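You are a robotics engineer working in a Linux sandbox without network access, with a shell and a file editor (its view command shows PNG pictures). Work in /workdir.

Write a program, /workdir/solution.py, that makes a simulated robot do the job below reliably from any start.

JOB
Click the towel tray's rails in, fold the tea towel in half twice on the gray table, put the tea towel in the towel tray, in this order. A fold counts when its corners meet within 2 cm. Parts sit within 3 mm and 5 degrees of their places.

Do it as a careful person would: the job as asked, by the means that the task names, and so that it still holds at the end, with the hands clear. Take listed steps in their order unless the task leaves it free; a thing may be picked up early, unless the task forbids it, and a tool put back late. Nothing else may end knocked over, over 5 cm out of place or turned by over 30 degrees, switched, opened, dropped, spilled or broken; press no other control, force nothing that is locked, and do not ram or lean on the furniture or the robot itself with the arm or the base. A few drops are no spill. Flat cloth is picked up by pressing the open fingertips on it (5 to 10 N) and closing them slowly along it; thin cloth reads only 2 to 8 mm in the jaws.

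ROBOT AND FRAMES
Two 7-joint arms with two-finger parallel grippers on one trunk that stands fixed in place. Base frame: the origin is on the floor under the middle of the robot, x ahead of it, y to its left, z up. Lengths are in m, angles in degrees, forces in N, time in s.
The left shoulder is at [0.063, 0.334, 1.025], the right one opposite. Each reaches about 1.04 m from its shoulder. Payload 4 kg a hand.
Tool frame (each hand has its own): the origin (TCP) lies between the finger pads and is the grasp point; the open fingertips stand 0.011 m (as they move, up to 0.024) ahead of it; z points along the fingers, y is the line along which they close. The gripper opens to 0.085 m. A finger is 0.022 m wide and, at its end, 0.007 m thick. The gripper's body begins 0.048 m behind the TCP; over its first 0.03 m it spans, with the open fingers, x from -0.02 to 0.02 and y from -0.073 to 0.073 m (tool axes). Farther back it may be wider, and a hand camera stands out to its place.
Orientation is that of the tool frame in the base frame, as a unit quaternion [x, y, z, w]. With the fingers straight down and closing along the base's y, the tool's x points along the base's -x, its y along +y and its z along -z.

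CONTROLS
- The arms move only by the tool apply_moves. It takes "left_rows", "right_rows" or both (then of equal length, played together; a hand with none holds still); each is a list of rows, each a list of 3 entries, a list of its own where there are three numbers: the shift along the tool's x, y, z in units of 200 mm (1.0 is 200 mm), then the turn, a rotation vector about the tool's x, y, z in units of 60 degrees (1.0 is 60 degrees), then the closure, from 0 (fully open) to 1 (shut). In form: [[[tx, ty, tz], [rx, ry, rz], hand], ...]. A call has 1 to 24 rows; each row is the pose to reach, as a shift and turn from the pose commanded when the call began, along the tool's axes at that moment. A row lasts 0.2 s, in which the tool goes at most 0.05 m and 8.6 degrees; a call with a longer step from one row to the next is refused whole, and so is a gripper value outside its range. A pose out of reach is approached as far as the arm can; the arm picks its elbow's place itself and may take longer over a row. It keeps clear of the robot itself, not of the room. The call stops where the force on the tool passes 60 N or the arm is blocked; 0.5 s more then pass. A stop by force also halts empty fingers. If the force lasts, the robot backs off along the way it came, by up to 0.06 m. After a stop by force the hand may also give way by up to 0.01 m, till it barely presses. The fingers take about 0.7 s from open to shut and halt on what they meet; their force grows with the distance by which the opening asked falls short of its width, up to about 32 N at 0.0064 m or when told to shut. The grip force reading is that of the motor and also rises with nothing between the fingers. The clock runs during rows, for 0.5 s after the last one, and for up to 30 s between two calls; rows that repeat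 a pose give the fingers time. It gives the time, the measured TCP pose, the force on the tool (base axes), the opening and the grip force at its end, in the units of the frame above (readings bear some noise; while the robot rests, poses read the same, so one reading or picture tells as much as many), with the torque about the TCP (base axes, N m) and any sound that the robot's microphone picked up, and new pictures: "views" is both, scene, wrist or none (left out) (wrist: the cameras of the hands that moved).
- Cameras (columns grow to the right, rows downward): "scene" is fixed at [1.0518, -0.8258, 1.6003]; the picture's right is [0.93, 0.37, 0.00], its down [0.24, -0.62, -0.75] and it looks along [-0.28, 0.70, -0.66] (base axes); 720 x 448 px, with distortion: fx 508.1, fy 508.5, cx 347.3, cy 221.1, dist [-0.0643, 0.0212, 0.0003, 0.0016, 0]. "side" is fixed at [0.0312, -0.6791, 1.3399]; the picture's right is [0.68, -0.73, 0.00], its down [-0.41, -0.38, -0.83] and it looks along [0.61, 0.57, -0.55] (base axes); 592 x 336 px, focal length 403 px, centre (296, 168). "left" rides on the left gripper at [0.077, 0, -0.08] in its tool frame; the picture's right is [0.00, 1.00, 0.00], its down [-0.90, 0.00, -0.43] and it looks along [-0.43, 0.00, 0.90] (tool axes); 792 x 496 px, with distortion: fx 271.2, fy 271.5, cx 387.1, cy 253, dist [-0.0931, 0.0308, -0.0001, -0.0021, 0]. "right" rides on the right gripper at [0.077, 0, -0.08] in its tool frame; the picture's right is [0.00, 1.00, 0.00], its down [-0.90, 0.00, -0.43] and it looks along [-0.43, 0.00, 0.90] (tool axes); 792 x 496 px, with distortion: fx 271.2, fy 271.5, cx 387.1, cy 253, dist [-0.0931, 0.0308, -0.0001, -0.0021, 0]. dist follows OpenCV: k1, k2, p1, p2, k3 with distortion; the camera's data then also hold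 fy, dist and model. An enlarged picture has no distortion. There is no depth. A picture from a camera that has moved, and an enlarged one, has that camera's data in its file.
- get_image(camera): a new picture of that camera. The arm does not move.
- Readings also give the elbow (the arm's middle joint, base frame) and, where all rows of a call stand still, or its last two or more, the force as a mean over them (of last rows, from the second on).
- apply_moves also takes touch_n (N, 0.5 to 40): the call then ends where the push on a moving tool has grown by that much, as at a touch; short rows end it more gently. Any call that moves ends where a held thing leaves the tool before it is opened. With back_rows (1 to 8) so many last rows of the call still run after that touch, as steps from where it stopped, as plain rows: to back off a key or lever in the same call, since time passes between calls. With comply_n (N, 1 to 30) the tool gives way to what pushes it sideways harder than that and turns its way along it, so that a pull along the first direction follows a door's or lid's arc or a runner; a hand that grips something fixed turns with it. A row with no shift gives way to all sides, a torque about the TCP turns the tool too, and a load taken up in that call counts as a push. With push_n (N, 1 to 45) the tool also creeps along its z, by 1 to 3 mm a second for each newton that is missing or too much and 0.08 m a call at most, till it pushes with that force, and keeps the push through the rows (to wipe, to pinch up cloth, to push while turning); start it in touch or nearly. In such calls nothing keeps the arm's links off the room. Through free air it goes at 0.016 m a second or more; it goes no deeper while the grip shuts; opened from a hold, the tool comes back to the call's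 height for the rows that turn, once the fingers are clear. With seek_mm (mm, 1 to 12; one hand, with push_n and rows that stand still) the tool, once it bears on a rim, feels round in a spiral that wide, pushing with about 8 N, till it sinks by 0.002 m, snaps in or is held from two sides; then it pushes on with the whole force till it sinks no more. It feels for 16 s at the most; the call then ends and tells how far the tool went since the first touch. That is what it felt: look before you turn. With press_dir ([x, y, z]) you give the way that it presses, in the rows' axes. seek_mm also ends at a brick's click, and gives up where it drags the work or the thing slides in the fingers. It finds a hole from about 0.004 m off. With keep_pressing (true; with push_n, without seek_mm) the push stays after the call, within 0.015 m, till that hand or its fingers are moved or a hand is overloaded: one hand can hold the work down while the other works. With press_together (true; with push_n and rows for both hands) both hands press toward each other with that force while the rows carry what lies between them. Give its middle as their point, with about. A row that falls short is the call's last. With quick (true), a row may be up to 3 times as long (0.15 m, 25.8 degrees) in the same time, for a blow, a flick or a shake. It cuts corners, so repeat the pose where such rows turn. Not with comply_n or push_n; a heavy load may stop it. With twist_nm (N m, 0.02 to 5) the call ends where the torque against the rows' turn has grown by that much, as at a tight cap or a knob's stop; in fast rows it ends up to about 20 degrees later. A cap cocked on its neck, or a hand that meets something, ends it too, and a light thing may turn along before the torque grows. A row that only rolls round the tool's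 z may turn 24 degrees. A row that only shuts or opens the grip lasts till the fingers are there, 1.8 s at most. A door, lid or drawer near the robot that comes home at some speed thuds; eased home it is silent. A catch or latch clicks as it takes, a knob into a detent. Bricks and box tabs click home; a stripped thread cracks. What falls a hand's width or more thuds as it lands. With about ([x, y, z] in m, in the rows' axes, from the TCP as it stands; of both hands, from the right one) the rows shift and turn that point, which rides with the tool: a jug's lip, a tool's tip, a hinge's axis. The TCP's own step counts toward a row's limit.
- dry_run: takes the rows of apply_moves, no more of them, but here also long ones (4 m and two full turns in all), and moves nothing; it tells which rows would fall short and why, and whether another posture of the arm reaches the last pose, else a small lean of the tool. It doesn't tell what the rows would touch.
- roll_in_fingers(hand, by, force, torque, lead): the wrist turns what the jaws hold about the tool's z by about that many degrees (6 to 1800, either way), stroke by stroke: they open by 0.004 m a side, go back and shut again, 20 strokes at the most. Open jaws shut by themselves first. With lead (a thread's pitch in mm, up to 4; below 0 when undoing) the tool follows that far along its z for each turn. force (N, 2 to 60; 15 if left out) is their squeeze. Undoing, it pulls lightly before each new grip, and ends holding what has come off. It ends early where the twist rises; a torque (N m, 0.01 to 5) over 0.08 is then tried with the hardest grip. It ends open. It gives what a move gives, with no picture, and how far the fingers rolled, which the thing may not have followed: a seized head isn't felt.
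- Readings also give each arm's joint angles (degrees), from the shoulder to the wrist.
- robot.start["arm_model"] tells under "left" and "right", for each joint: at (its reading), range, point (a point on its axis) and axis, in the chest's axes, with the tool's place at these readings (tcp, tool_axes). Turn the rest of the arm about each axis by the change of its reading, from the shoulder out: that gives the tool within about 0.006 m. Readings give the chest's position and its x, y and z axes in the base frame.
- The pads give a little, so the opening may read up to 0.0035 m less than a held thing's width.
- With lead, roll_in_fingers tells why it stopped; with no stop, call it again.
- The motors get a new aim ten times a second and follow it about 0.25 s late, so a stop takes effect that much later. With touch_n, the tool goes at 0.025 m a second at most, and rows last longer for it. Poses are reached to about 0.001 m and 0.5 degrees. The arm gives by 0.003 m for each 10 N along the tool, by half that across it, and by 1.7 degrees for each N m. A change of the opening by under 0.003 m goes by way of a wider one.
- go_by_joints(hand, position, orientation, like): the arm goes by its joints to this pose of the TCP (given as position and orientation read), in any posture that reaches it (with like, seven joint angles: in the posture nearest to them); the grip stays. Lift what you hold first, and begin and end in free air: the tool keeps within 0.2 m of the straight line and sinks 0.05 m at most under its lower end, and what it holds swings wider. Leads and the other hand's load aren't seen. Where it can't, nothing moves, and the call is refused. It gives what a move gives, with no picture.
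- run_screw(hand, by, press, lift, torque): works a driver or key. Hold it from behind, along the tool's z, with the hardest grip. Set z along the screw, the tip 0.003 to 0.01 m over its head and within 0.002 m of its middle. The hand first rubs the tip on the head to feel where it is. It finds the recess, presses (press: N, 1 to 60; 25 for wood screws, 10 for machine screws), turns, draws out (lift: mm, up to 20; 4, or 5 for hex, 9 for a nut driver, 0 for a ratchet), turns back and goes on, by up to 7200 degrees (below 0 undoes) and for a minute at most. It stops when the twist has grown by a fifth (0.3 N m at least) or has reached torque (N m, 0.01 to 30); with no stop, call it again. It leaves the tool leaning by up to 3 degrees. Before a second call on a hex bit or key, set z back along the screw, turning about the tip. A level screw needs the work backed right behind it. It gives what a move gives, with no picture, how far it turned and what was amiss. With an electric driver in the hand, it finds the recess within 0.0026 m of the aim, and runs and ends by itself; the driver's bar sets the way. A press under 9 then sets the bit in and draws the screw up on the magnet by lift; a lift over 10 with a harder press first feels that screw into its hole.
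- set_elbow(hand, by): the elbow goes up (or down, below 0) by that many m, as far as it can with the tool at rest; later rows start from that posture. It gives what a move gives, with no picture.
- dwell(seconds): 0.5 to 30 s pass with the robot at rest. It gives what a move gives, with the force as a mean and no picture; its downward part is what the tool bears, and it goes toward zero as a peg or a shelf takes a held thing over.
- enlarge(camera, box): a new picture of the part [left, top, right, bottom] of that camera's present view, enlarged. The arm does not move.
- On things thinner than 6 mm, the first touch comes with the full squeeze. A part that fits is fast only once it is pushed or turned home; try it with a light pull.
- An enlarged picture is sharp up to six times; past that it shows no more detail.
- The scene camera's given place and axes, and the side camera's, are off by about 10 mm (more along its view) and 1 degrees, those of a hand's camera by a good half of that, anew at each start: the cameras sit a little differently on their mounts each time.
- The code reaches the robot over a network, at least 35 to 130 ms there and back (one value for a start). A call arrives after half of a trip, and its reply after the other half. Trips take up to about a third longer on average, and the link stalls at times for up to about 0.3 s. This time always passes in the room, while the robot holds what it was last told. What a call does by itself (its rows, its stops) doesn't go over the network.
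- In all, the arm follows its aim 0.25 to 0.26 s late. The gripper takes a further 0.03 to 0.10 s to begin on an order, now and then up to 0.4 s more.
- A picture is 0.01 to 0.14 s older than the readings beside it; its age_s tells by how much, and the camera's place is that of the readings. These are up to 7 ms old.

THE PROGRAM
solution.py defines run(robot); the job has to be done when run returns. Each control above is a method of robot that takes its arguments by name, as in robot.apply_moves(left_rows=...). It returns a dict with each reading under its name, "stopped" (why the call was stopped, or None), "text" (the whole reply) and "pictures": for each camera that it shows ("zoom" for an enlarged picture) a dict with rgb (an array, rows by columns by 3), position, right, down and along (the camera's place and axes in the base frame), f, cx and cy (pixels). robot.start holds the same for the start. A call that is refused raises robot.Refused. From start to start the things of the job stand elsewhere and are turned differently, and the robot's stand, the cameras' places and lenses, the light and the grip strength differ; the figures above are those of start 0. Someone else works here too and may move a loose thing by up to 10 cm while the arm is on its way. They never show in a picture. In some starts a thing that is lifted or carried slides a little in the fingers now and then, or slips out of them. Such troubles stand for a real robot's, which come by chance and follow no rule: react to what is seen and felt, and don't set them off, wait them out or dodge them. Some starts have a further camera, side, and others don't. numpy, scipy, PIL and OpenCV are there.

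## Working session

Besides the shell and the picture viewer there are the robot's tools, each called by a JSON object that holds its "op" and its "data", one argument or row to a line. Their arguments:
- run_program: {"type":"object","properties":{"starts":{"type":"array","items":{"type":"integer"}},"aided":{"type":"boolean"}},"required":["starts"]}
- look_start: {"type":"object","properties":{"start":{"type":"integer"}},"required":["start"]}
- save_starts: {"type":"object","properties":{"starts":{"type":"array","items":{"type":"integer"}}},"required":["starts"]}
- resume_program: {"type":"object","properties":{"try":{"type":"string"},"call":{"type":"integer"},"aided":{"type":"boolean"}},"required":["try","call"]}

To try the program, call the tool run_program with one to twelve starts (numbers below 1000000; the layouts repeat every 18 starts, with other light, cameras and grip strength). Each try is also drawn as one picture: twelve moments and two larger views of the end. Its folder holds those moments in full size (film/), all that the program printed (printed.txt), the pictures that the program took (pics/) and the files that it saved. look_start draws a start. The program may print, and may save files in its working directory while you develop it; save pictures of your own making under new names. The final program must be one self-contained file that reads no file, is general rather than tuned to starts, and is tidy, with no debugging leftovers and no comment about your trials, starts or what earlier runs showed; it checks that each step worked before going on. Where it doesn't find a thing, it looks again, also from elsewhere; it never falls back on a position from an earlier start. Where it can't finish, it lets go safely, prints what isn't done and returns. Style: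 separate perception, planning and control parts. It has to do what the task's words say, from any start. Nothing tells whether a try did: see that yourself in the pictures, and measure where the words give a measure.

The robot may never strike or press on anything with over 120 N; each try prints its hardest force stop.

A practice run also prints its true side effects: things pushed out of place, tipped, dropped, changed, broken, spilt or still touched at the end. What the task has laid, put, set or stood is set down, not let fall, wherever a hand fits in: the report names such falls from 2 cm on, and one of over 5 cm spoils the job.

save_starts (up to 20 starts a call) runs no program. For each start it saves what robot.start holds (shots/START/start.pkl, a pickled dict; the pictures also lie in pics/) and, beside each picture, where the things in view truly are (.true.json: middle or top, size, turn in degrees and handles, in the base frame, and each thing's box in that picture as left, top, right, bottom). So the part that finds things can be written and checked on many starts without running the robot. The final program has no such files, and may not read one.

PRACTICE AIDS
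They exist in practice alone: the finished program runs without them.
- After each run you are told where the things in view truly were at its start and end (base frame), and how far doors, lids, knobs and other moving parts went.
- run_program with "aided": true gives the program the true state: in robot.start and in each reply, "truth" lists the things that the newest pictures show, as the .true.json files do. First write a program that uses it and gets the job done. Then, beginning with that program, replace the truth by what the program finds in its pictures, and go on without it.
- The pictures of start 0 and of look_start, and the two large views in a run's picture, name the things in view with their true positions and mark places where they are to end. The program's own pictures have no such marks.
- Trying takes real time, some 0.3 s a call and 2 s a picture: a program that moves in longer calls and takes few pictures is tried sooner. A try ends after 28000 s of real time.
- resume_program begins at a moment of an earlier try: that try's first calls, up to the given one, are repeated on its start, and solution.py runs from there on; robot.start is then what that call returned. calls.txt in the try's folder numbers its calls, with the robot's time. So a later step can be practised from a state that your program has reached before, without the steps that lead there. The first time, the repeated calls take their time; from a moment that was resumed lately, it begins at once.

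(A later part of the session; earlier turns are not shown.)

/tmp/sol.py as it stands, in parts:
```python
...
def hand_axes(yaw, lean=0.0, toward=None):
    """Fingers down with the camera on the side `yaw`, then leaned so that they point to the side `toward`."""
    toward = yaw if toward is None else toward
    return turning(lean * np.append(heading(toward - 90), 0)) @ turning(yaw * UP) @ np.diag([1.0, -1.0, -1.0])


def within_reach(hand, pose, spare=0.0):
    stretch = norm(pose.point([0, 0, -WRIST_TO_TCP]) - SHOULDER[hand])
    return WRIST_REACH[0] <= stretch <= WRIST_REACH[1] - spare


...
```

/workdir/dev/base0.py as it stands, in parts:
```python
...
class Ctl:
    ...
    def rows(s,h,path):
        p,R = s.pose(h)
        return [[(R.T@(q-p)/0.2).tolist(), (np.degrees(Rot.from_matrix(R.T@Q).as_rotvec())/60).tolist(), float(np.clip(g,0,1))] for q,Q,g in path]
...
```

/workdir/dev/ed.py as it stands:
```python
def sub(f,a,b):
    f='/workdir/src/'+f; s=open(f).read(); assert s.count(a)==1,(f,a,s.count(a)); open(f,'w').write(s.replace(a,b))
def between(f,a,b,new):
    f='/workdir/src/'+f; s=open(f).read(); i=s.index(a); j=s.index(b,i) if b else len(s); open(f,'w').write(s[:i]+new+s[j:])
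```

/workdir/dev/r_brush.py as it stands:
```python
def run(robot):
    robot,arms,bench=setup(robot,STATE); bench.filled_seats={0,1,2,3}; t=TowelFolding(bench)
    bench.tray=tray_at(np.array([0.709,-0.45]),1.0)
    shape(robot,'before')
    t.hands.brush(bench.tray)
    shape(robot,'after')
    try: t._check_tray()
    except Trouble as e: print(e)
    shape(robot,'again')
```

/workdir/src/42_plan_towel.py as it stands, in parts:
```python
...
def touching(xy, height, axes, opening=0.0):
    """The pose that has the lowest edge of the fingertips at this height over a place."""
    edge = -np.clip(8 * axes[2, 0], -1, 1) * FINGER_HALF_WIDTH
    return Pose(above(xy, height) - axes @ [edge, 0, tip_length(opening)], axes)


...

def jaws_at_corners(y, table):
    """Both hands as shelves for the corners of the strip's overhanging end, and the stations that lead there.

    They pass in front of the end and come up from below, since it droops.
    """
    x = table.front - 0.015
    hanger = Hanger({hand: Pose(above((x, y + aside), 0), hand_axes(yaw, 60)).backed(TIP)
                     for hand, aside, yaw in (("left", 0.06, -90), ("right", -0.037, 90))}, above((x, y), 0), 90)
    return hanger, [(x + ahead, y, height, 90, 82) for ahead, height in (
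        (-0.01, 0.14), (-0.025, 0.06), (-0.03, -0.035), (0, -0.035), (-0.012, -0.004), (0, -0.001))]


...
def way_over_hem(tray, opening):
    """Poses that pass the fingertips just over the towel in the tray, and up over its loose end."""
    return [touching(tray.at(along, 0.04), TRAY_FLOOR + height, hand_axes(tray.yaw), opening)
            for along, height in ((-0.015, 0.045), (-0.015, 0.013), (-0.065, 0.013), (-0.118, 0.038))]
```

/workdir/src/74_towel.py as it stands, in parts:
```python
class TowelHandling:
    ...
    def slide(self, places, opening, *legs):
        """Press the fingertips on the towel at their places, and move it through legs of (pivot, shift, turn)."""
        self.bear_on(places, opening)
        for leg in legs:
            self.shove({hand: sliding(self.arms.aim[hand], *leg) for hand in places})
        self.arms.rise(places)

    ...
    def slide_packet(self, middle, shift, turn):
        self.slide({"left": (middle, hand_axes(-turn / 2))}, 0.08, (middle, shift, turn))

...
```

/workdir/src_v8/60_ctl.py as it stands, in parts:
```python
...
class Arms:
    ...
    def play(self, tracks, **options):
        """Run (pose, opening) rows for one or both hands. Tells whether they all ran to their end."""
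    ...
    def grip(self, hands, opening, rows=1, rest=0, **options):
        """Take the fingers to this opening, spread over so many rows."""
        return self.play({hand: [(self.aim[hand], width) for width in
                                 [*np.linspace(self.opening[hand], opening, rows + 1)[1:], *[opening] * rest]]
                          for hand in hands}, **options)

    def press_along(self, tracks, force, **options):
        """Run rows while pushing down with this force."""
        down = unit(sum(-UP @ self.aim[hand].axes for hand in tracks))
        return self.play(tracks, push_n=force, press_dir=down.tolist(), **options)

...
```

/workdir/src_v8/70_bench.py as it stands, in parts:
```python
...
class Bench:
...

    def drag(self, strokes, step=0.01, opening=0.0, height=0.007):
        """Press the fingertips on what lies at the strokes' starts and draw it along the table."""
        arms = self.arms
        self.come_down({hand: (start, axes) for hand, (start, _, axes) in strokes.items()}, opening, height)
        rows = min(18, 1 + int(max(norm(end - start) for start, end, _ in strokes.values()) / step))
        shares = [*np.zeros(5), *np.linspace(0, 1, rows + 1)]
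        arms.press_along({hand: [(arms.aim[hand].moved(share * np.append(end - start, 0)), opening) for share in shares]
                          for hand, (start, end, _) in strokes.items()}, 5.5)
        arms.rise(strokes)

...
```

```bash
cd /workdir && cut -c1-220 runs/113_start1101/log.txt | head -9; ./raw 2 800 113_start1101:5,7
```

```text
1 get_image scene towel [[0.594, -0.372, 0.755], [0.595, -0.374, 0.752], [0.595, -0.371, 0.75], [0.649, -0.376, 0.771]] open 0.25 top 0.79 
2 t=1045/9  R [0.6929,-0.4102,0.8153] F[-0.3,-0.2,0.2] g0.0449 J[10,62,46,58,-42,73,30] 
3 t=1051/22 {'touch_n': 4} R [0.5963,-0.4123,0.8061] F[0.5,-0.4,0.0] g0.0449 J[16,53,47,85,-42,60,41] 
4 t=1051/24 {'touch_n': 4} R [0.5904,-0.4126,0.808] F[0.4,0.0,0.2] g0.0449 J[17,52,47,86,-42,60,42] 
5 t=1052/28  R [0.5905,-0.413,0.8578] F[-0.6,-0.6,0.6] g0.0449 J[18,48,50,84,-39,66,40] 
6 get_image scene towel [[0.589, -0.368, 0.754], [0.593, -0.373, 0.751], [0.594, -0.37, 0.75], [0.566, -0.379, 0.756]] open 0.25 top 0.783 
7 t=1056/32  L [0.5801,0.3301,1.0399] F[0.6,-1.1,-0.5] g0.0847 J[13,13,17,98,-6,43,6] | R [0.6573,-0.4499,0.9848] F[0.1,0.4,0.6] g0.0849 J[9,47,52,58,-37,85,33] 
8 get_image right 
sheet 0 [[0.567, -0.376], [0.591, -0.535], [0.811, -0.532], [0.81, -0.358]] [0.161 0.174 0.22  0.243 0.29  0.282] rag 0.008Traceback (most recent call last):
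  File "/workdir/./raw", line 9, in <module>
    p=pic(glob.glob(f'/workdir/runs/{r}/p{int(n):03d}_*.pkl')[0]); ims.append(p['rgb'][:,:,::-1].copy()); names.append(f'{r[4:]}:{n}')
          ~~~~~~~~~~~~~~~~~~~~~~~~~~~~~~~~~~~~~~~~~~~~~~~~~~~^^^
IndexError: list index out of range
```

View /workdir/v/m.png

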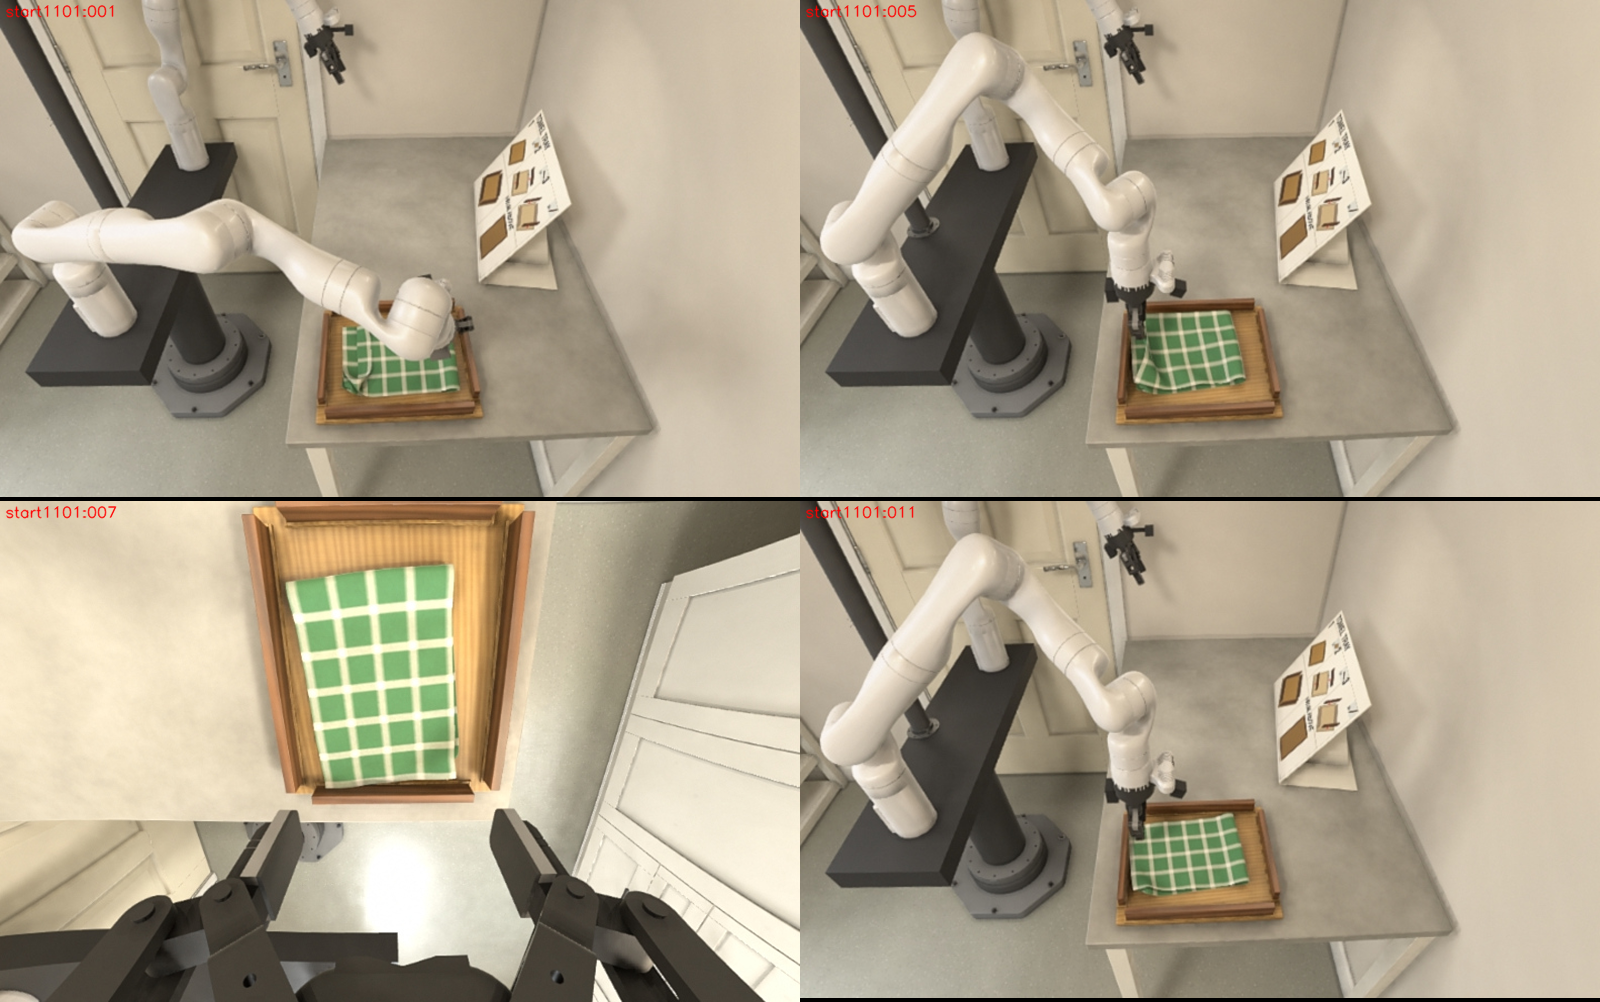

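```bash
cd /workdir && PYTHONPATH=dev python3 - <<'EOF'
from ed import *
sub('42_plan_towel.py','(-0.065, 0.013), (-0.118, 0.038))]','(-0.055, 0.013), (-0.092, 0.033))]')
EOF
./mkt 111_start1101 < dev/r_brush.py
```

```text
(no output)
```

{"op": "resume_program", "data": {
  "try": "111_start1101",
  "call": 500,
  "aided": true
}}

```text
start 1101: the program ran to its end; ended at 1055 s after 8 calls; force stops 0; side effects: none; picture: runs/114_start1101/film.png
truly, at the start (base frame, m): long rail middle [0.654, 0.45, 0.757], turned -92.0 degrees; long rail middle [0.679, 0.349, 0.757], turned -76.0 degrees; short rail middle [0.649, 0.167, 0.757], turned -29.0 degrees; short rail middle [0.662, -0.143, 0.757], turned 168.0 degrees; tea towel middle [0.777, 0.004, 0.758], its own corners [[0.686, 0.104, 0.741], [0.706, -0.051, 0.741], [0.901, -0.075, 0.742], [0.873, 0.133, 0.742]], 23% lying open; gray table top [0.845, -0.075, 0.74], turned -90.0 degrees; towel tray top [0.71, -0.45, 0.749], turned -90.0 degrees; door lever middle [0.339, 0.522, 1.021], turned to -0.0 degrees (shut 0.0, open 40.0); towel tray middle [0.71, -0.45, 0.747], turned -90.0 degrees
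truly, at the end (base frame, m): long rail middle [0.708, -0.325, 0.766], turned -89.0 degrees; long rail middle [0.71, -0.575, 0.766], turned 91.0 degrees; short rail middle [0.859, -0.449, 0.766], turned -89.0 degrees; short rail middle [0.559, -0.452, 0.766], turned 90.0 degrees; tea towel middle [0.712, -0.447, 0.753], its own corners [[0.593, -0.372, 0.754], [0.595, -0.374, 0.751], [0.595, -0.371, 0.75], [0.595, -0.37, 0.757]], 25% lying open; gray table top [0.845, -0.075, 0.74], turned -90.0 degrees; towel tray top [0.709, -0.45, 0.749], turned -89.0 degrees; towel tray middle [0.709, -0.45, 0.747], turned -89.0 degrees; door lever middle [0.339, 0.522, 1.021], turned to -0.0 degrees (shut 0.0, open 40.0)
truly, parts that move: door lever turns from 0 (shut) to 40 (open) degrees: -0 at the start, -0 to -0 on the way, -0 at the end
before max 58 0-1 [-1  2  3] 2-1 [ 0  3 -2] 3-0 [55 -4 16] gaps [0.0847, 0.0279]
after max 6 0-1 [-2  2  3] 2-1 [ 0  3 -1] 3-0 [2 2 2] gaps [0.0847, 0.0449]
again max 7 0-1 [-2  2  3] 2-1 [ 0  3 -1] 3-0 [2 2 3] gaps [0.0847, 0.0849]
```

```bash
cd /workdir && ./ends 2 2 700 113_start1101 114_start1101
```

```text
(no output)
```

View /workdir/v/m.png

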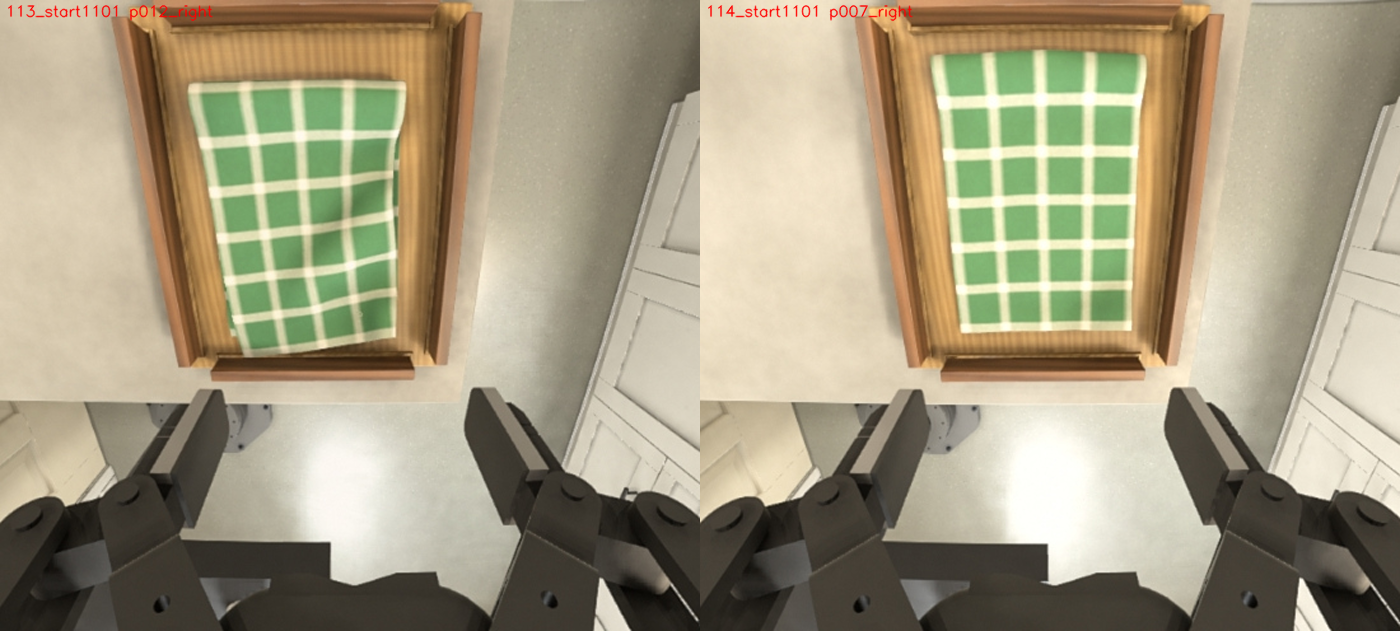

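```bash
cd /workdir && PYTHONPATH=dev python3 - <<'EOF'
from ed import *
sub('42_plan_towel.py','''def jaws_at_corners(''','''def packet_hold(middle, yaw):
    """How the left hand bears on the packet: upright if it reaches that far."""
    lean = next((lean for lean in range(0, 45, 5) if within_reach("left", touching(middle, 0.06, hand_axes(yaw, lean)))), 45)
    return {"left": (middle, hand_axes(yaw, lean))}


def jaws_at_corners(''')
sub('74_towel.py','self.slide({"left": (middle, hand_axes(-turn / 2))}, 0.08, (middle, shift, turn))','self.slide(packet_hold(middle, -turn / 2), 0.08, (middle, shift, turn))')
EOF
cat src/00_head.py src/20_view.py src/22_parts.py; grep -n "comply_n\|rest=0, \*\*options\|\.grip(" src/*.py | cut -c1-170
```

```text
"""Assemble the towel tray, fold the tea towel twice and lay it in the tray.

The file has four parts: perception (pictures to poses), planning (poses to grasps and paths),
control (paths to robot calls) and the job itself, which checks each step before the next.
Lengths are in metres, angles in degrees and forces in newtons, in the robot's base frame.
"""
import itertools
from contextlib import suppress
from dataclasses import dataclass, replace

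import cv2
import numpy as np
from scipy import ndimage
from scipy.optimize import least_squares
from scipy.spatial.transform import Rotation

# ---------------------------------------------------------------------------------------------
# Perception
# ---------------------------------------------------------------------------------------------

CLIPPED = 249


def without_cast(rgb, gray):
    """Colours as shares of a gray. A clipped green or red is made up from the other channels, as for wood or gray."""
    red, green, blue = np.moveaxis(rgb / gray, -1, 0)
    green = np.where(rgb[..., 1] < CLIPPED, green, np.maximum(green, blue))
    warmth = np.minimum(3 * (0.96 * green - blue), np.minimum(0.25 * green, 1.05 - green))
    red = np.where(rgb[..., 0] < CLIPPED, red, np.maximum(red, green + np.maximum(warmth, 0)))
    return np.stack([red, green, blue], axis=-1)


class View:
    """A picture with its camera, and the colour classes of its pixels."""

    def __init__(self, picture, finger_gap=None, mount_error=np.zeros(6)):
        self.given_origin = np.array(picture["position"], float)
        self.given_axes = np.array([picture["right"], picture["down"], picture["along"]], float)
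        self.matrix = np.array([[picture["f"], 0, picture["cx"]],
                                [0, picture.get("fy", picture["f"]), picture["cy"]], [0, 0, 1]], float)
        self.distortion = np.array(picture.get("dist", np.zeros(5)), float)
        self.correct(mount_error)
        rgb = np.asarray(picture["rgb"], np.float32)
        self.colour = without_cast(rgb, self._table_gray(rgb))
        smooth = cv2.GaussianBlur(self.colour, (0, 0), 0.8)
        self.hue, self.saturation, self.value = cv2.split(cv2.cvtColor(smooth, cv2.COLOR_RGB2HSV))
        self.clear = np.ones(self.hue.shape, bool) if finger_gap is None else ~self._fingers(finger_gap)

    def correct(self, mount_error):
        """Apply the camera's shift and turn on its mount, both in the camera's own axes."""
        self.origin = self.given_origin + mount_error[:3] @ self.given_axes
        self.axes = Rotation.from_rotvec(mount_error[3:], degrees=True).as_matrix().T @ self.given_axes

    def _table_gray(self, rgb):
        """The table's colour as it would read unclipped. A first guess rests on nothing here being bluer than gray."""
        coarse = cv2.resize(rgb, (96, 60), interpolation=cv2.INTER_AREA)
        tints = unit(coarse[(coarse.max(axis=2) < CLIPPED - 10) & (coarse.max(axis=2) > 25)])
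        blueness = tints[:, 2] / (tints[:, 1] + 0.01)
        tint = np.median(tints[blueness >= np.percentile(blueness, 80)], axis=0)
        pixels, seen = self.project(MAP.level(0.0)[60:260:5, 100:575:5], rgb.shape)
        samples = rgb[pixels[seen][:, 1].astype(int), pixels[seen][:, 0].astype(int)]
        rough = without_cast(samples, tint)
        gray = samples[(rough.min(axis=1) > 0.8 * rough.max(axis=1)) & (samples.max(axis=1) > 85)]
        if np.sum(gray.max(axis=1) < CLIPPED) > 100:
            tint = np.median(unit(gray[gray.max(axis=1) < CLIPPED]), axis=0)
        return tint * np.median(without_cast(gray if len(gray) > 30 else coarse, tint).mean(axis=-1))

    def _fingers(self, gap):
        """The pixels that the hand's own fingers may cover."""
        v, u = np.indices(self.hue.shape)
        x = np.abs(u - self.matrix[0, 2]) / self.matrix[0, 0]
        y = (v - self.matrix[1, 2]) / self.matrix[1, 1]
        return y > np.where(x < 5 * gap - 0.14, 0.55, 0.09 + 0.58 * np.maximum(x - 5 * gap - 0.13, 0))

    @property
    def dark_wood(self):
        hue = wrap(self.hue)
        return (hue > -10) & (hue < 28.5) & (self.saturation > np.interp(hue, [16, 28], [0.12, 0.18]))

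    @property
    def light_wood(self):
        return (self.hue >= 28.5) & (self.hue < 62) & (self.saturation > 0.2)

    @property
    def greenness(self):
        """About 1 on the towel's green, and 0 on gray, white and wood."""
        red, green, blue = cv2.split(cv2.GaussianBlur(self.colour, (0, 0), 0.7))
        return np.clip((green - red) / (green + 0.1) / 0.3, 0, 1) * (green > blue - 0.02)

    def project(self, points, shape=None):
        """Pixels of these points, and which of them lie within the picture."""
        rows, columns = (shape or self.colour.shape)[:2]
        local = (points - self.origin) @ self.axes.T
        depth = np.maximum(local[..., 2], 1e-3)
        x, y = local[..., 0] / depth, local[..., 1] / depth
        r2 = x * x + y * y
        k1, k2, p1, p2, k3 = self.distortion
        gain = 1 + r2 * (k1 + r2 * (k2 + r2 * k3))
        u = self.matrix[0, 0] * (x * gain + 2 * p1 * x * y + p2 * (r2 + 2 * x * x)) + self.matrix[0, 2]
        v = self.matrix[1, 1] * (y * gain + 2 * p2 * x * y + p1 * (r2 + 2 * y * y)) + self.matrix[1, 2]
        seen = (local[..., 2] > 0.01) & (u >= 1) & (u <= columns - 2) & (v >= 1) & (v <= rows - 2)
        return np.clip(np.stack([u, v], -1), -1e4, 1e4).astype(np.float32), seen

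    def slant(self, points):
        """How far these points lie to the side of the camera, for each metre below it."""
        return norm(points[..., :2] - self.origin[:2]) / (self.origin[2] - points[..., 2])

    def sight_lines(self, pixels):
        """Directions through these pixels, in the camera's axes."""
        flat = cv2.undistortPointsIter(np.asarray(pixels, float).reshape(-1, 1, 2), self.matrix,
                                       self.distortion, None, None, (3, 40, 1e-6)).reshape(-1, 2)
        return np.column_stack([flat, np.ones(len(flat))])

    def meet(self, lines, height):
        """Where sight lines cross the level at this height over the table."""
        rays = lines @ self.axes
        reach = (TABLE_Z + height - self.origin[2]) / np.minimum(rays[:, 2], -1e-3)
        return self.origin[:2] + rays[:, :2] * reach[:, None]

    def sample(self, image, points):
        """The image's values at these points, and where they can be trusted."""
        pixels, seen = self.project(points)
        seen &= cv2.remap(self.clear.astype(np.uint8), pixels, None, cv2.INTER_NEAREST) > 0
        return cv2.remap(image.astype(np.float32), pixels, None, cv2.INTER_LINEAR), seen

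    def covered(self, boxes, margin):
        """The pixels that these boxes cover when grown by a margin."""
        mask = np.zeros(self.hue.shape, np.uint8)
        for box in boxes:
            cuts = np.linspace(-1, 1, 9) * (box.half[0] + margin)
            for ends in zip(cuts, cuts[1:]):
                pixels, seen = self.project(np.array([above(box.at(along, side * (box.half[1] + margin)), height)
                                                      for along in ends for side in (-1, 1)
                                                      for height in (box.foot, box.top)]))
                if seen.any():
                    cv2.fillConvexPoly(mask, np.round(cv2.convexHull(pixels)).astype(np.int32), 1)
        return mask > 0

    def outline(self, mask):
        """Sight lines along the border between a wooden thing and the bare table, finer than a pixel."""
        contours, _ = cv2.findContours(mask.astype(np.uint8), cv2.RETR_LIST, cv2.CHAIN_APPROX_NONE)
        contours = [contour[:, 0] for contour in contours if len(contour) > 60]
        if not contours:
            return np.zeros((0, 3))
        pixels = np.concatenate(contours)[:30000]
        rise_v, rise_u = np.gradient(cv2.GaussianBlur(mask.astype(np.float32), (0, 0), 1.5))
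        outward = -unit(np.column_stack([rise[pixels[:, 1], pixels[:, 0]] for rise in (rise_u, rise_v)]))
        steps = np.arange(-3.5, 4.6, 0.25)
        probes = (pixels[:, None] + outward[:, None] * steps[:, None]).astype(np.float32)
        warmth = cv2.remap(cv2.GaussianBlur(self.colour[..., 0] - self.colour[..., 2], (0, 0), 0.6),
                           probes, None, cv2.INTER_LINEAR)
        clear = cv2.remap(self.clear.astype(np.uint8), probes, None, cv2.INTER_NEAREST).all(axis=1)
        inside, outside = warmth[:, :4].mean(axis=1), warmth[:, -4:].mean(axis=1)
        good = clear & (np.abs(outside) < 0.06) & (inside - outside > 0.08)
        if not good.any():
            return np.zeros((0, 3))
        share = (warmth[good] - outside[good, None]) / (inside - outside)[good, None]
        offset = steps[0] - 0.125 + 0.25 * np.clip((share - 0.2) / 0.4, 0, 1).sum(axis=1)
        return self.sight_lines(pixels[good] + outward[good] * offset[:, None])

    def misses(self, lines, boxes):
        """By how much each sight line passes by the nearest of these boxes (below zero: through it)."""
        return np.min([box.distance(self.meet(lines, height)) for box in boxes
                       for height in np.linspace(box.foot, box.top, 2 + int((box.top - box.foot) / 0.004))], axis=0)


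GLARE_SLANT = 1.2


def carve(views, masks, points):
    """The points that some view shows, and none denies, to be filled. Flat sight lines may glare, and do not count."""
    filled, known = True, False
    for view, mask in zip(views, masks):
        share, seen = view.sample(mask, points)
        seen &= view.slant(points) < GLARE_SLANT
        filled, known = filled & ((share > 0.3) | ~seen), known | seen
    return filled & known


class Grid:
    """A map of the table: rows run along x and columns along y."""

    def __init__(self, cell):
        self.cell = cell
        self.corner = np.array([0.40, -0.70])
        self.xy = self.corner + cell * np.moveaxis(np.indices((round(0.60 / cell), round(1.40 / cell))), 0, -1)

    def level(self, height):
        return np.dstack([self.xy, np.full(self.xy.shape[:2], TABLE_Z + height)])

    def index(self, points):
        cells = np.round((np.asarray(points)[..., :2] - self.corner) / self.cell).astype(int)
        return tuple(np.moveaxis(np.clip(cells, 0, np.array(self.xy.shape[:2]) - 1), -1, 0))

    def carve(self, views, masks, heights):
        """The cells that are filled at all these heights."""
        return np.all([carve(views, masks, self.level(height)) for height in heights], axis=0)


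MAP = Grid(0.002)


def largest_patch(mask):
    labels, count = ndimage.label(mask)
    return labels == 1 + np.argmax(np.bincount(labels.ravel())[1:]) if count else mask


@dataclass(frozen=True)
class Table:
    """The part of the table to work on, from its front and left edges."""
    front: float
    left: float

    @property
    def back(self):
        return self.front + 0.44

    @property
    def right(self):
        return self.left - TABLE_WIDTH

    @property
    def wall(self):
        return self.left + 0.03

    @property
    def area(self):
        """The map cells where a rail may be."""
        x, y = np.moveaxis(MAP.xy, -1, 0)
        return (x < self.back) & (y > self.right - 0.05) & (y < self.wall)


def edge_strength(views, axis, span):
    """For each map row (axis 0) or column (1), how plainly the views show a bare edge along it within a span."""
    lengthwise, profiles = MAP.xy[..., 1 - axis], []
    for view in views:
        colour, seen = view.sample(view.colour, MAP.level(0.0))
        seen = ndimage.binary_erosion(seen, iterations=4) & (lengthwise > span[0]) & (lengthwise < span[1])
        bare = ndimage.binary_erosion(view.sample(view.saturation, MAP.level(0.0))[0] < 0.25, iterations=4)
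        shade = ndimage.gaussian_filter1d(np.log(colour.mean(axis=2) + 0.05), 5, axis=1 - axis)
        step = np.minimum(np.abs(ndimage.gaussian_filter1d(shade, 0.8, axis=axis, order=1)), 0.03)
        profiles.append(np.ma.masked_where(seen.sum(axis=1 - axis) < 60,
                                           np.ma.median(np.ma.array(step * bare, mask=~seen), axis=1 - axis)))
    return np.ma.mean(np.ma.stack(profiles), axis=0).filled(0)


def find_table(views, tray):
    """The first plain edges in front of the tray and to its right."""
    def last_peak(places, strength, limit, share):
        strength = strength * (places < limit)
        strong = places[strength >= share * strength.max()]
        return strong[strong > strong[-1] - 0.007].mean()

    x, y = tray.xy
    front = last_peak(MAP.xy[:, 0, 0], edge_strength(views, 0, (y, y + 0.75)), x - 0.05, 0.5)
    right = last_peak(MAP.xy[0, :, 1], edge_strength(views, 1, (front + 0.02, front + 0.44)), y - TRAY_HALF[1] - 0.02, 0.75)
    return Table(front, right + TABLE_WIDTH)


def tray_at(xy, yaw):
    return Box(np.array(xy, float), wrap(yaw, 180), TRAY_HALF, 0.0, TRAY_FLOOR)


def tray_solid(tray):
    """The tray's board, and the two blocks that its slots' rims span."""
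    outer = TRAY_HALF - SLOT_INSET + RAIL_THICKNESS / 2 + SLOT_WALL
    rims = ([outer[0], SHORT / 2 + SLOT_WALL], [LONG / 2 + SLOT_WALL, outer[1]])
    return [tray] + [replace(tray, half=np.array(half), foot=TRAY_FLOOR, top=TRAY_RIM) for half in rims]


def railed_tray_solid(tray):
    """The same with the two blocks that the four rails span."""
    outer = TRAY_HALF - SLOT_INSET + RAIL_THICKNESS / 2
    return tray_solid(tray) + [replace(tray, half=np.array(half), foot=TRAY_RIM, top=TRAY_FLOOR + RAIL_HEIGHT)
                               for half in ([outer[0], SHORT / 2], [LONG / 2, outer[1]])]


def rail_at(xy, yaw, length, foot=0.0, standing=True):
    width, height = (RAIL_THICKNESS, RAIL_HEIGHT) if standing else (RAIL_HEIGHT, RAIL_THICKNESS)
    return Box(np.array(xy, float), yaw, np.array([length, width]) / 2, foot, foot + height)


def stands(rail):
    return rail.half[1] < RAIL_THICKNESS


def seats(tray):
    """Where the four rails belong, in the order of the tray's leaflet: short ones first."""
    end, side = TRAY_HALF - SLOT_INSET
    return [rail_at(tray.at(-end), tray.yaw + 90, SHORT, TRAY_FLOOR),
            rail_at(tray.at(end), tray.yaw + 90, SHORT, TRAY_FLOOR),
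            rail_at(tray.at(0, -side), tray.yaw, LONG, TRAY_FLOOR),
            rail_at(tray.at(0, side), tray.yaw, LONG, TRAY_FLOOR)]


def find_tray(view):
    """The tray's rough place, or None if too little of it shows."""
    wood = MAP.carve([view], [view.light_wood], [TRAY_FLOOR])
    patch = largest_patch(ndimage.binary_opening(wood, iterations=3))
    if patch.sum() * MAP.cell ** 2 < 0.03:
        return None
    middle, sides, yaw = cv2.minAreaRect((MAP.xy[patch] * 1000).astype(np.float32))
    return tray_at(np.array(middle) / 1000, yaw if sides[0] > sides[1] else yaw + 90)


def fit_outline(views, lines, thing, solid, reach):
    """Shift and turn a thing till its solid fits the outlines. Also tells what share of them it then meets."""
    lines = [found[np.abs(view.misses(found, solid(thing))) < reach] for view, found in zip(views, lines)]
    if sum(map(len, lines)) < 40:
        return thing, 0.0

    def misses(step):
        boxes = solid(thing.shifted(step[:3] * [1e-3, 1e-3, 1]))
        return np.concatenate([view.misses(found, boxes) * 1e3 - step[3] for view, found in zip(views, lines)])

    step = np.zeros(4)
    for loss, scale in (("soft_l1", 3.0), ("cauchy", 1.0)):
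        step = least_squares(lambda s: np.append(misses(s), s * [0.05, 0.05, 0.05, 3]), step,
                             loss=loss, f_scale=scale, max_nfev=40).x
    return thing.shifted(step[:3] * [1e-3, 1e-3, 1]), np.mean(np.abs(misses(step)) < 1.5)


def measure_tray(view, rough, railed):
    """The tray's exact place, and how well it fits. Once all rails are in, they hide the board's edges."""
    mask, solid = (view.light_wood | view.dark_wood, railed_tray_solid) if railed else (view.light_wood, tray_solid)
    return fit_outline([view], [view.outline(mask)], rough, solid, 0.03)


def find_mount_error(views, tray, tray_known):
    """How a hand's camera sits on its mount, from several views of the tray; with the tray and the misfit."""
    lines = [view.outline(view.light_wood)[::4] for view in views]
    lines = [found[np.abs(view.misses(found, tray_solid(tray))) < 0.03] for view, found in zip(views, lines)]
    units = np.array([1e-3, 1e-3, 1e-3, 1, 1, 1, 1e-3, 1e-3, 1])
    trust = np.array([0.06] * 3 + [0.6] * 3 + [5.0 if tray_known else 0.001] * 3 + [2.0])

    def misses(step):
        boxes = tray_solid(tray.shifted((step[:9] * units)[6:]))
        for view in views:
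            view.correct((step[:9] * units)[:6])
        return np.concatenate([view.misses(found, boxes) * 1e3 - step[9] for view, found in zip(views, lines)])

    if min(map(len, lines)) < 20:
        return np.zeros(6), tray, np.inf
    step = np.zeros(10)
    for loss, scale in (("soft_l1", 1.0), ("cauchy", 0.5)):
        step = least_squares(lambda s: np.append(misses(s), s * trust), step, loss=loss, f_scale=scale, max_nfev=60).x
    misfit = np.percentile(np.abs(misses(step)), 85) * 1e-3
    return (step[:9] * units)[:6], tray.shifted((step[:9] * units)[6:]), misfit


def longest_run(values, gap):
    values = np.sort(values)
    return max(np.split(values, np.flatnonzero(np.diff(values) > gap) + 1), key=len)


def rail_length(seen_length):
    return LONG if seen_length > (SHORT + LONG) / 2 else SHORT


def straight_strips(points, width):
    """Pick straight strips out of map points, longest first, as (middle, heading, length)."""
    strips = []
    while len(points) * MAP.cell ** 2 > 0.05 * RAIL_THICKNESS:
        bins = np.arange(-1.5, 1.5, MAP.cell)
        votes = np.array([ndimage.gaussian_filter1d(np.histogram(points @ heading(yaw + 90), bins)[0].astype(float),
                                                    0.3 * width / MAP.cell) for yaw in np.arange(0.5, 180)])
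        turn, place = np.unravel_index(np.argmax(votes), votes.shape)
        yaw, offset = turn + 0.5, bins[place]
        across, along = points @ heading(yaw + 90) - offset, points @ heading(yaw)
        run = longest_run(along[np.abs(across) < width / 3], width)
        if len(run) < 10:
            break
        own = (np.abs(across) < width / 2 + 0.005) & (along > run[0] - 0.004) & (along < run[-1] + 0.004)
        if run[-1] - run[0] > 0.1 and own.sum() * MAP.cell ** 2 > 0.6 * RAIL_THICKNESS * (run[-1] - run[0]):
            strips.append(((run[0] + run[-1]) / 2 * heading(yaw) + (offset + across[own].mean()) * heading(yaw + 90),
                           wrap(yaw, 180), rail_length(run[-1] - run[0])))
        points = points[~own]
    return strips


def alongside(rail, other):
    """Whether most of one rail runs within a finger's width of the other."""
    return max(np.mean(second.distance([first.at(along) for along in np.linspace(-1, 1, 11) * first.half[0]]) < 0.018)
               for first, second in ((rail, other), (other, rail))) > 0.6


def stands_free(views, rail, others):
    """Whether the views show dark wood all over this rail, and none beside it but that of the others."""
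    for view in views:
        body = view.covered([rail], -0.002) & view.clear
        if body.sum() > 300 and view.slant(rail.centre) < GLARE_SLANT \
                and abs((view.origin[:2] - rail.xy) @ rail.axes[1]) < 0.8 * (view.origin[2] - TABLE_Z):
            beside = view.covered([rail], 0.011) & ~view.covered([rail, *others], 0.004) & view.clear
            if view.dark_wood[body].mean() < 0.7 or view.dark_wood[beside].mean() > 0.27:
                return False
    return True


def find_standing_rails(views, area, fitted):
    """The loose rails that stand on edge in this area of the table."""
    masks = [ndimage.binary_dilation(view.dark_wood) for view in views]
    lines = [view.outline(view.dark_wood)[::2] for view in views]
    rails = []
    for strip in straight_strips(MAP.xy[MAP.carve(views, masks, [0.010, 0.032]) & area], RAIL_THICKNESS):
        rail, quality = fit_outline(views, lines, rail_at(*strip), lambda box: [box], 0.009)
        if quality > 0.6 and not any(alongside(rail, other) for other in rails + fitted):
            rails.append(rail)
    return [rail for rail in rails if stands_free(views, rail, rails + fitted)]


def find_stray_rails(views, area, known):
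    """Roughly where the rails are that lie flat, or on top of something."""
    masks = [view.dark_wood & ~view.covered(known, 0.004) for view in views]
    cells = np.any([MAP.carve(views, masks, [height]) for height in np.arange(0.006, 0.08, 0.012)], axis=0)
    rails = []
    for strip in straight_strips(MAP.xy[ndimage.binary_opening(cells, iterations=2) & area], RAIL_HEIGHT):
        rail = rail_at(*strip, foot=0.015, standing=False)
        if not any(alongside(rail, other) for other in rails):
            rails.append(rail)
    return rails


def measure_stray_rail(views, rough, others):
    """A rail that lies anyhow, from where several views see its middle line. None if they do not show it."""
    along, across = np.meshgrid(np.arange(-0.24, 0.24, 0.004), np.arange(-0.055, 0.055, 0.001), indexing="ij")
    level = np.dstack([rough.xy + np.dstack([along, across]) @ rough.axes, np.full(along.shape, rough.centre[2])])
    sightings = []
    for view in views:
        dark, seen = view.sample(view.dark_wood, level)
        doubtful = ndimage.binary_dilation(~seen | (view.sample(view.covered(others, 0.003), level)[0] > 0),
                                           border_value=1)
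        camera = (view.origin[:2] - rough.xy) @ rough.axes[1]
        for row in np.flatnonzero(((dark > 0.5) & ~doubtful).sum(axis=1) > 8):
            run = longest_run(np.flatnonzero((dark[row] > 0.5) & ~doubtful[row]), 3)
            if 8 < np.ptp(run) < 50 and not doubtful[row, [run[0] - 1, run[-1] + 1]].any():
                middle = across[row, run[[0, -1]]].mean()
                slant = (camera - middle) / (view.origin[2] - rough.centre[2])
                sightings.append((along[row, 0], middle, slant, np.ptp(across[row, run])))
    if len(sightings) < 30:
        return None
    places, middles, slants, widths = np.array(sightings).T
    terms = np.column_stack([np.ones_like(places), places, -slants, -slants * places])
    offset, turn, rise, climb = least_squares(lambda line: np.append(terms @ line - middles, 0.01 * line), np.zeros(4),
                                              loss="soft_l1", f_scale=0.0005).x
    steps = along[:, 0]
    axis = np.column_stack([rough.xy + np.column_stack([steps, offset + turn * steps]) @ rough.axes,
                            rough.centre[2] + rise + climb * steps])
    run = longest_run(np.flatnonzero(carve(views, [view.dark_wood for view in views], axis[None])), 4)
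    if len(run) < 25:
        return None
    start, end = axis[run[[0, -1]]]
    standing = np.median(widths - (RAIL_HEIGHT + RAIL_THICKNESS) / 2 * (1 + np.abs(slants))) < 0
    foot = (start[2] + end[2]) / 2 - TABLE_Z - (RAIL_HEIGHT if standing else RAIL_THICKNESS) / 2
    rail = rail_at((start + end)[:2] / 2, angle_of(end - start), rail_length(norm(end - start)), 0.0, standing)
    return rail if foot < 0.003 else replace(rail, foot=foot, top=foot + rail.top, slope=np.degrees(np.arctan(climb)))


def wood_along(view, rail):
    """The share of this rail's top, as far as the view shows it, that is dark wood."""
    line = np.array([[above(rail.at(along), rail.top - 0.005) for along in np.linspace(-0.93, 0.93, 60) * rail.half[0]]])
    dark, seen = view.sample(view.dark_wood, line)
    return dark[seen].mean() if seen.sum() > 10 else 1.0


src/60_ctl.py:84:                if cut_short or "push_n" in options or "comply_n" in options:
src/60_ctl.py:100:    def try_move(self, paths, step=0.04, opening=None, rest=0, **options):
src/60_ctl.py:128:    def grip(self, hands, opening, rows=1, rest=0, **options):
src/70_bench.py:71:                    self.arms.grip([hand], self.arms.gap(hand) + 0.024, rows=3)
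src/72_rails.py:32:        arms.grip([hand], grip.opening)
src/72_rails.py:43:        arms.grip([hand], 0.0, rows=5)
src/72_rails.py:68:        self.arms.grip([hand], max(self.arms.gap(hand), RAIL_THICKNESS) + 0.02, rows=4)
src/72_rails.py:145:            arms.grip([taker.hand], 0.0, rows=6)
src/72_rails.py:151:            arms.grip([hand], 0.056, rows=3)
src/74_towel.py:68:        self.arms.grip(hanger.poses, 0.028, rows=4)
```

```bash
cd /workdir && PYTHONPATH=dev python3 - <<'EOF'
from ed import *
sub('60_ctl.py',' or "comply_n" in options','')
between('60_ctl.py','    def grip(','    def press_along','''    def grip(self, hands, opening, rows=1):
        """Take the fingers to this opening, spread over so many rows."""
        self.play({hand: [(self.aim[hand], width) for width in np.linspace(self.opening[hand], opening, rows + 1)[1:]]
                   for hand in hands})

''')
EOF
grep -n "drag(" src/*.py | cut -c1-160
PYTHONPATH=dev python3 - <<'EOF'
from ed import *
sub('70_bench.py','def drag(self, strokes, step=0.01, opening=0.0, height=0.007):','def drag(self, strokes, step, height=0.007):')
sub('70_bench.py','in strokes.items()}, opening, height)','in strokes.items()}, 0.0, height)')
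sub('70_bench.py','np.append(end - start, 0)), opening) for share','np.append(end - start, 0)), 0.0) for share')
EOF
cat src/*.py > solution.py; python3 dev/undef.py solution.py; python3 -c "import solution"; cp -r src src_v9; md5sum solution.py
```

```text
src/70_bench.py:83:    def drag(self, strokes, step=0.01, opening=0.0, height=0.007):
src/72_rails.py:135:        bench.drag({hand: (*stroke, attitudes[0][-1])}, step=0.005, height=rail.top + 0.005)
src/74_towel.py:60:            self.bench.drag(plan, 0.012)
undefined set()
once []
long [] 2245
f11aa663220a0e63299b6e70e573b005  solution.py
```

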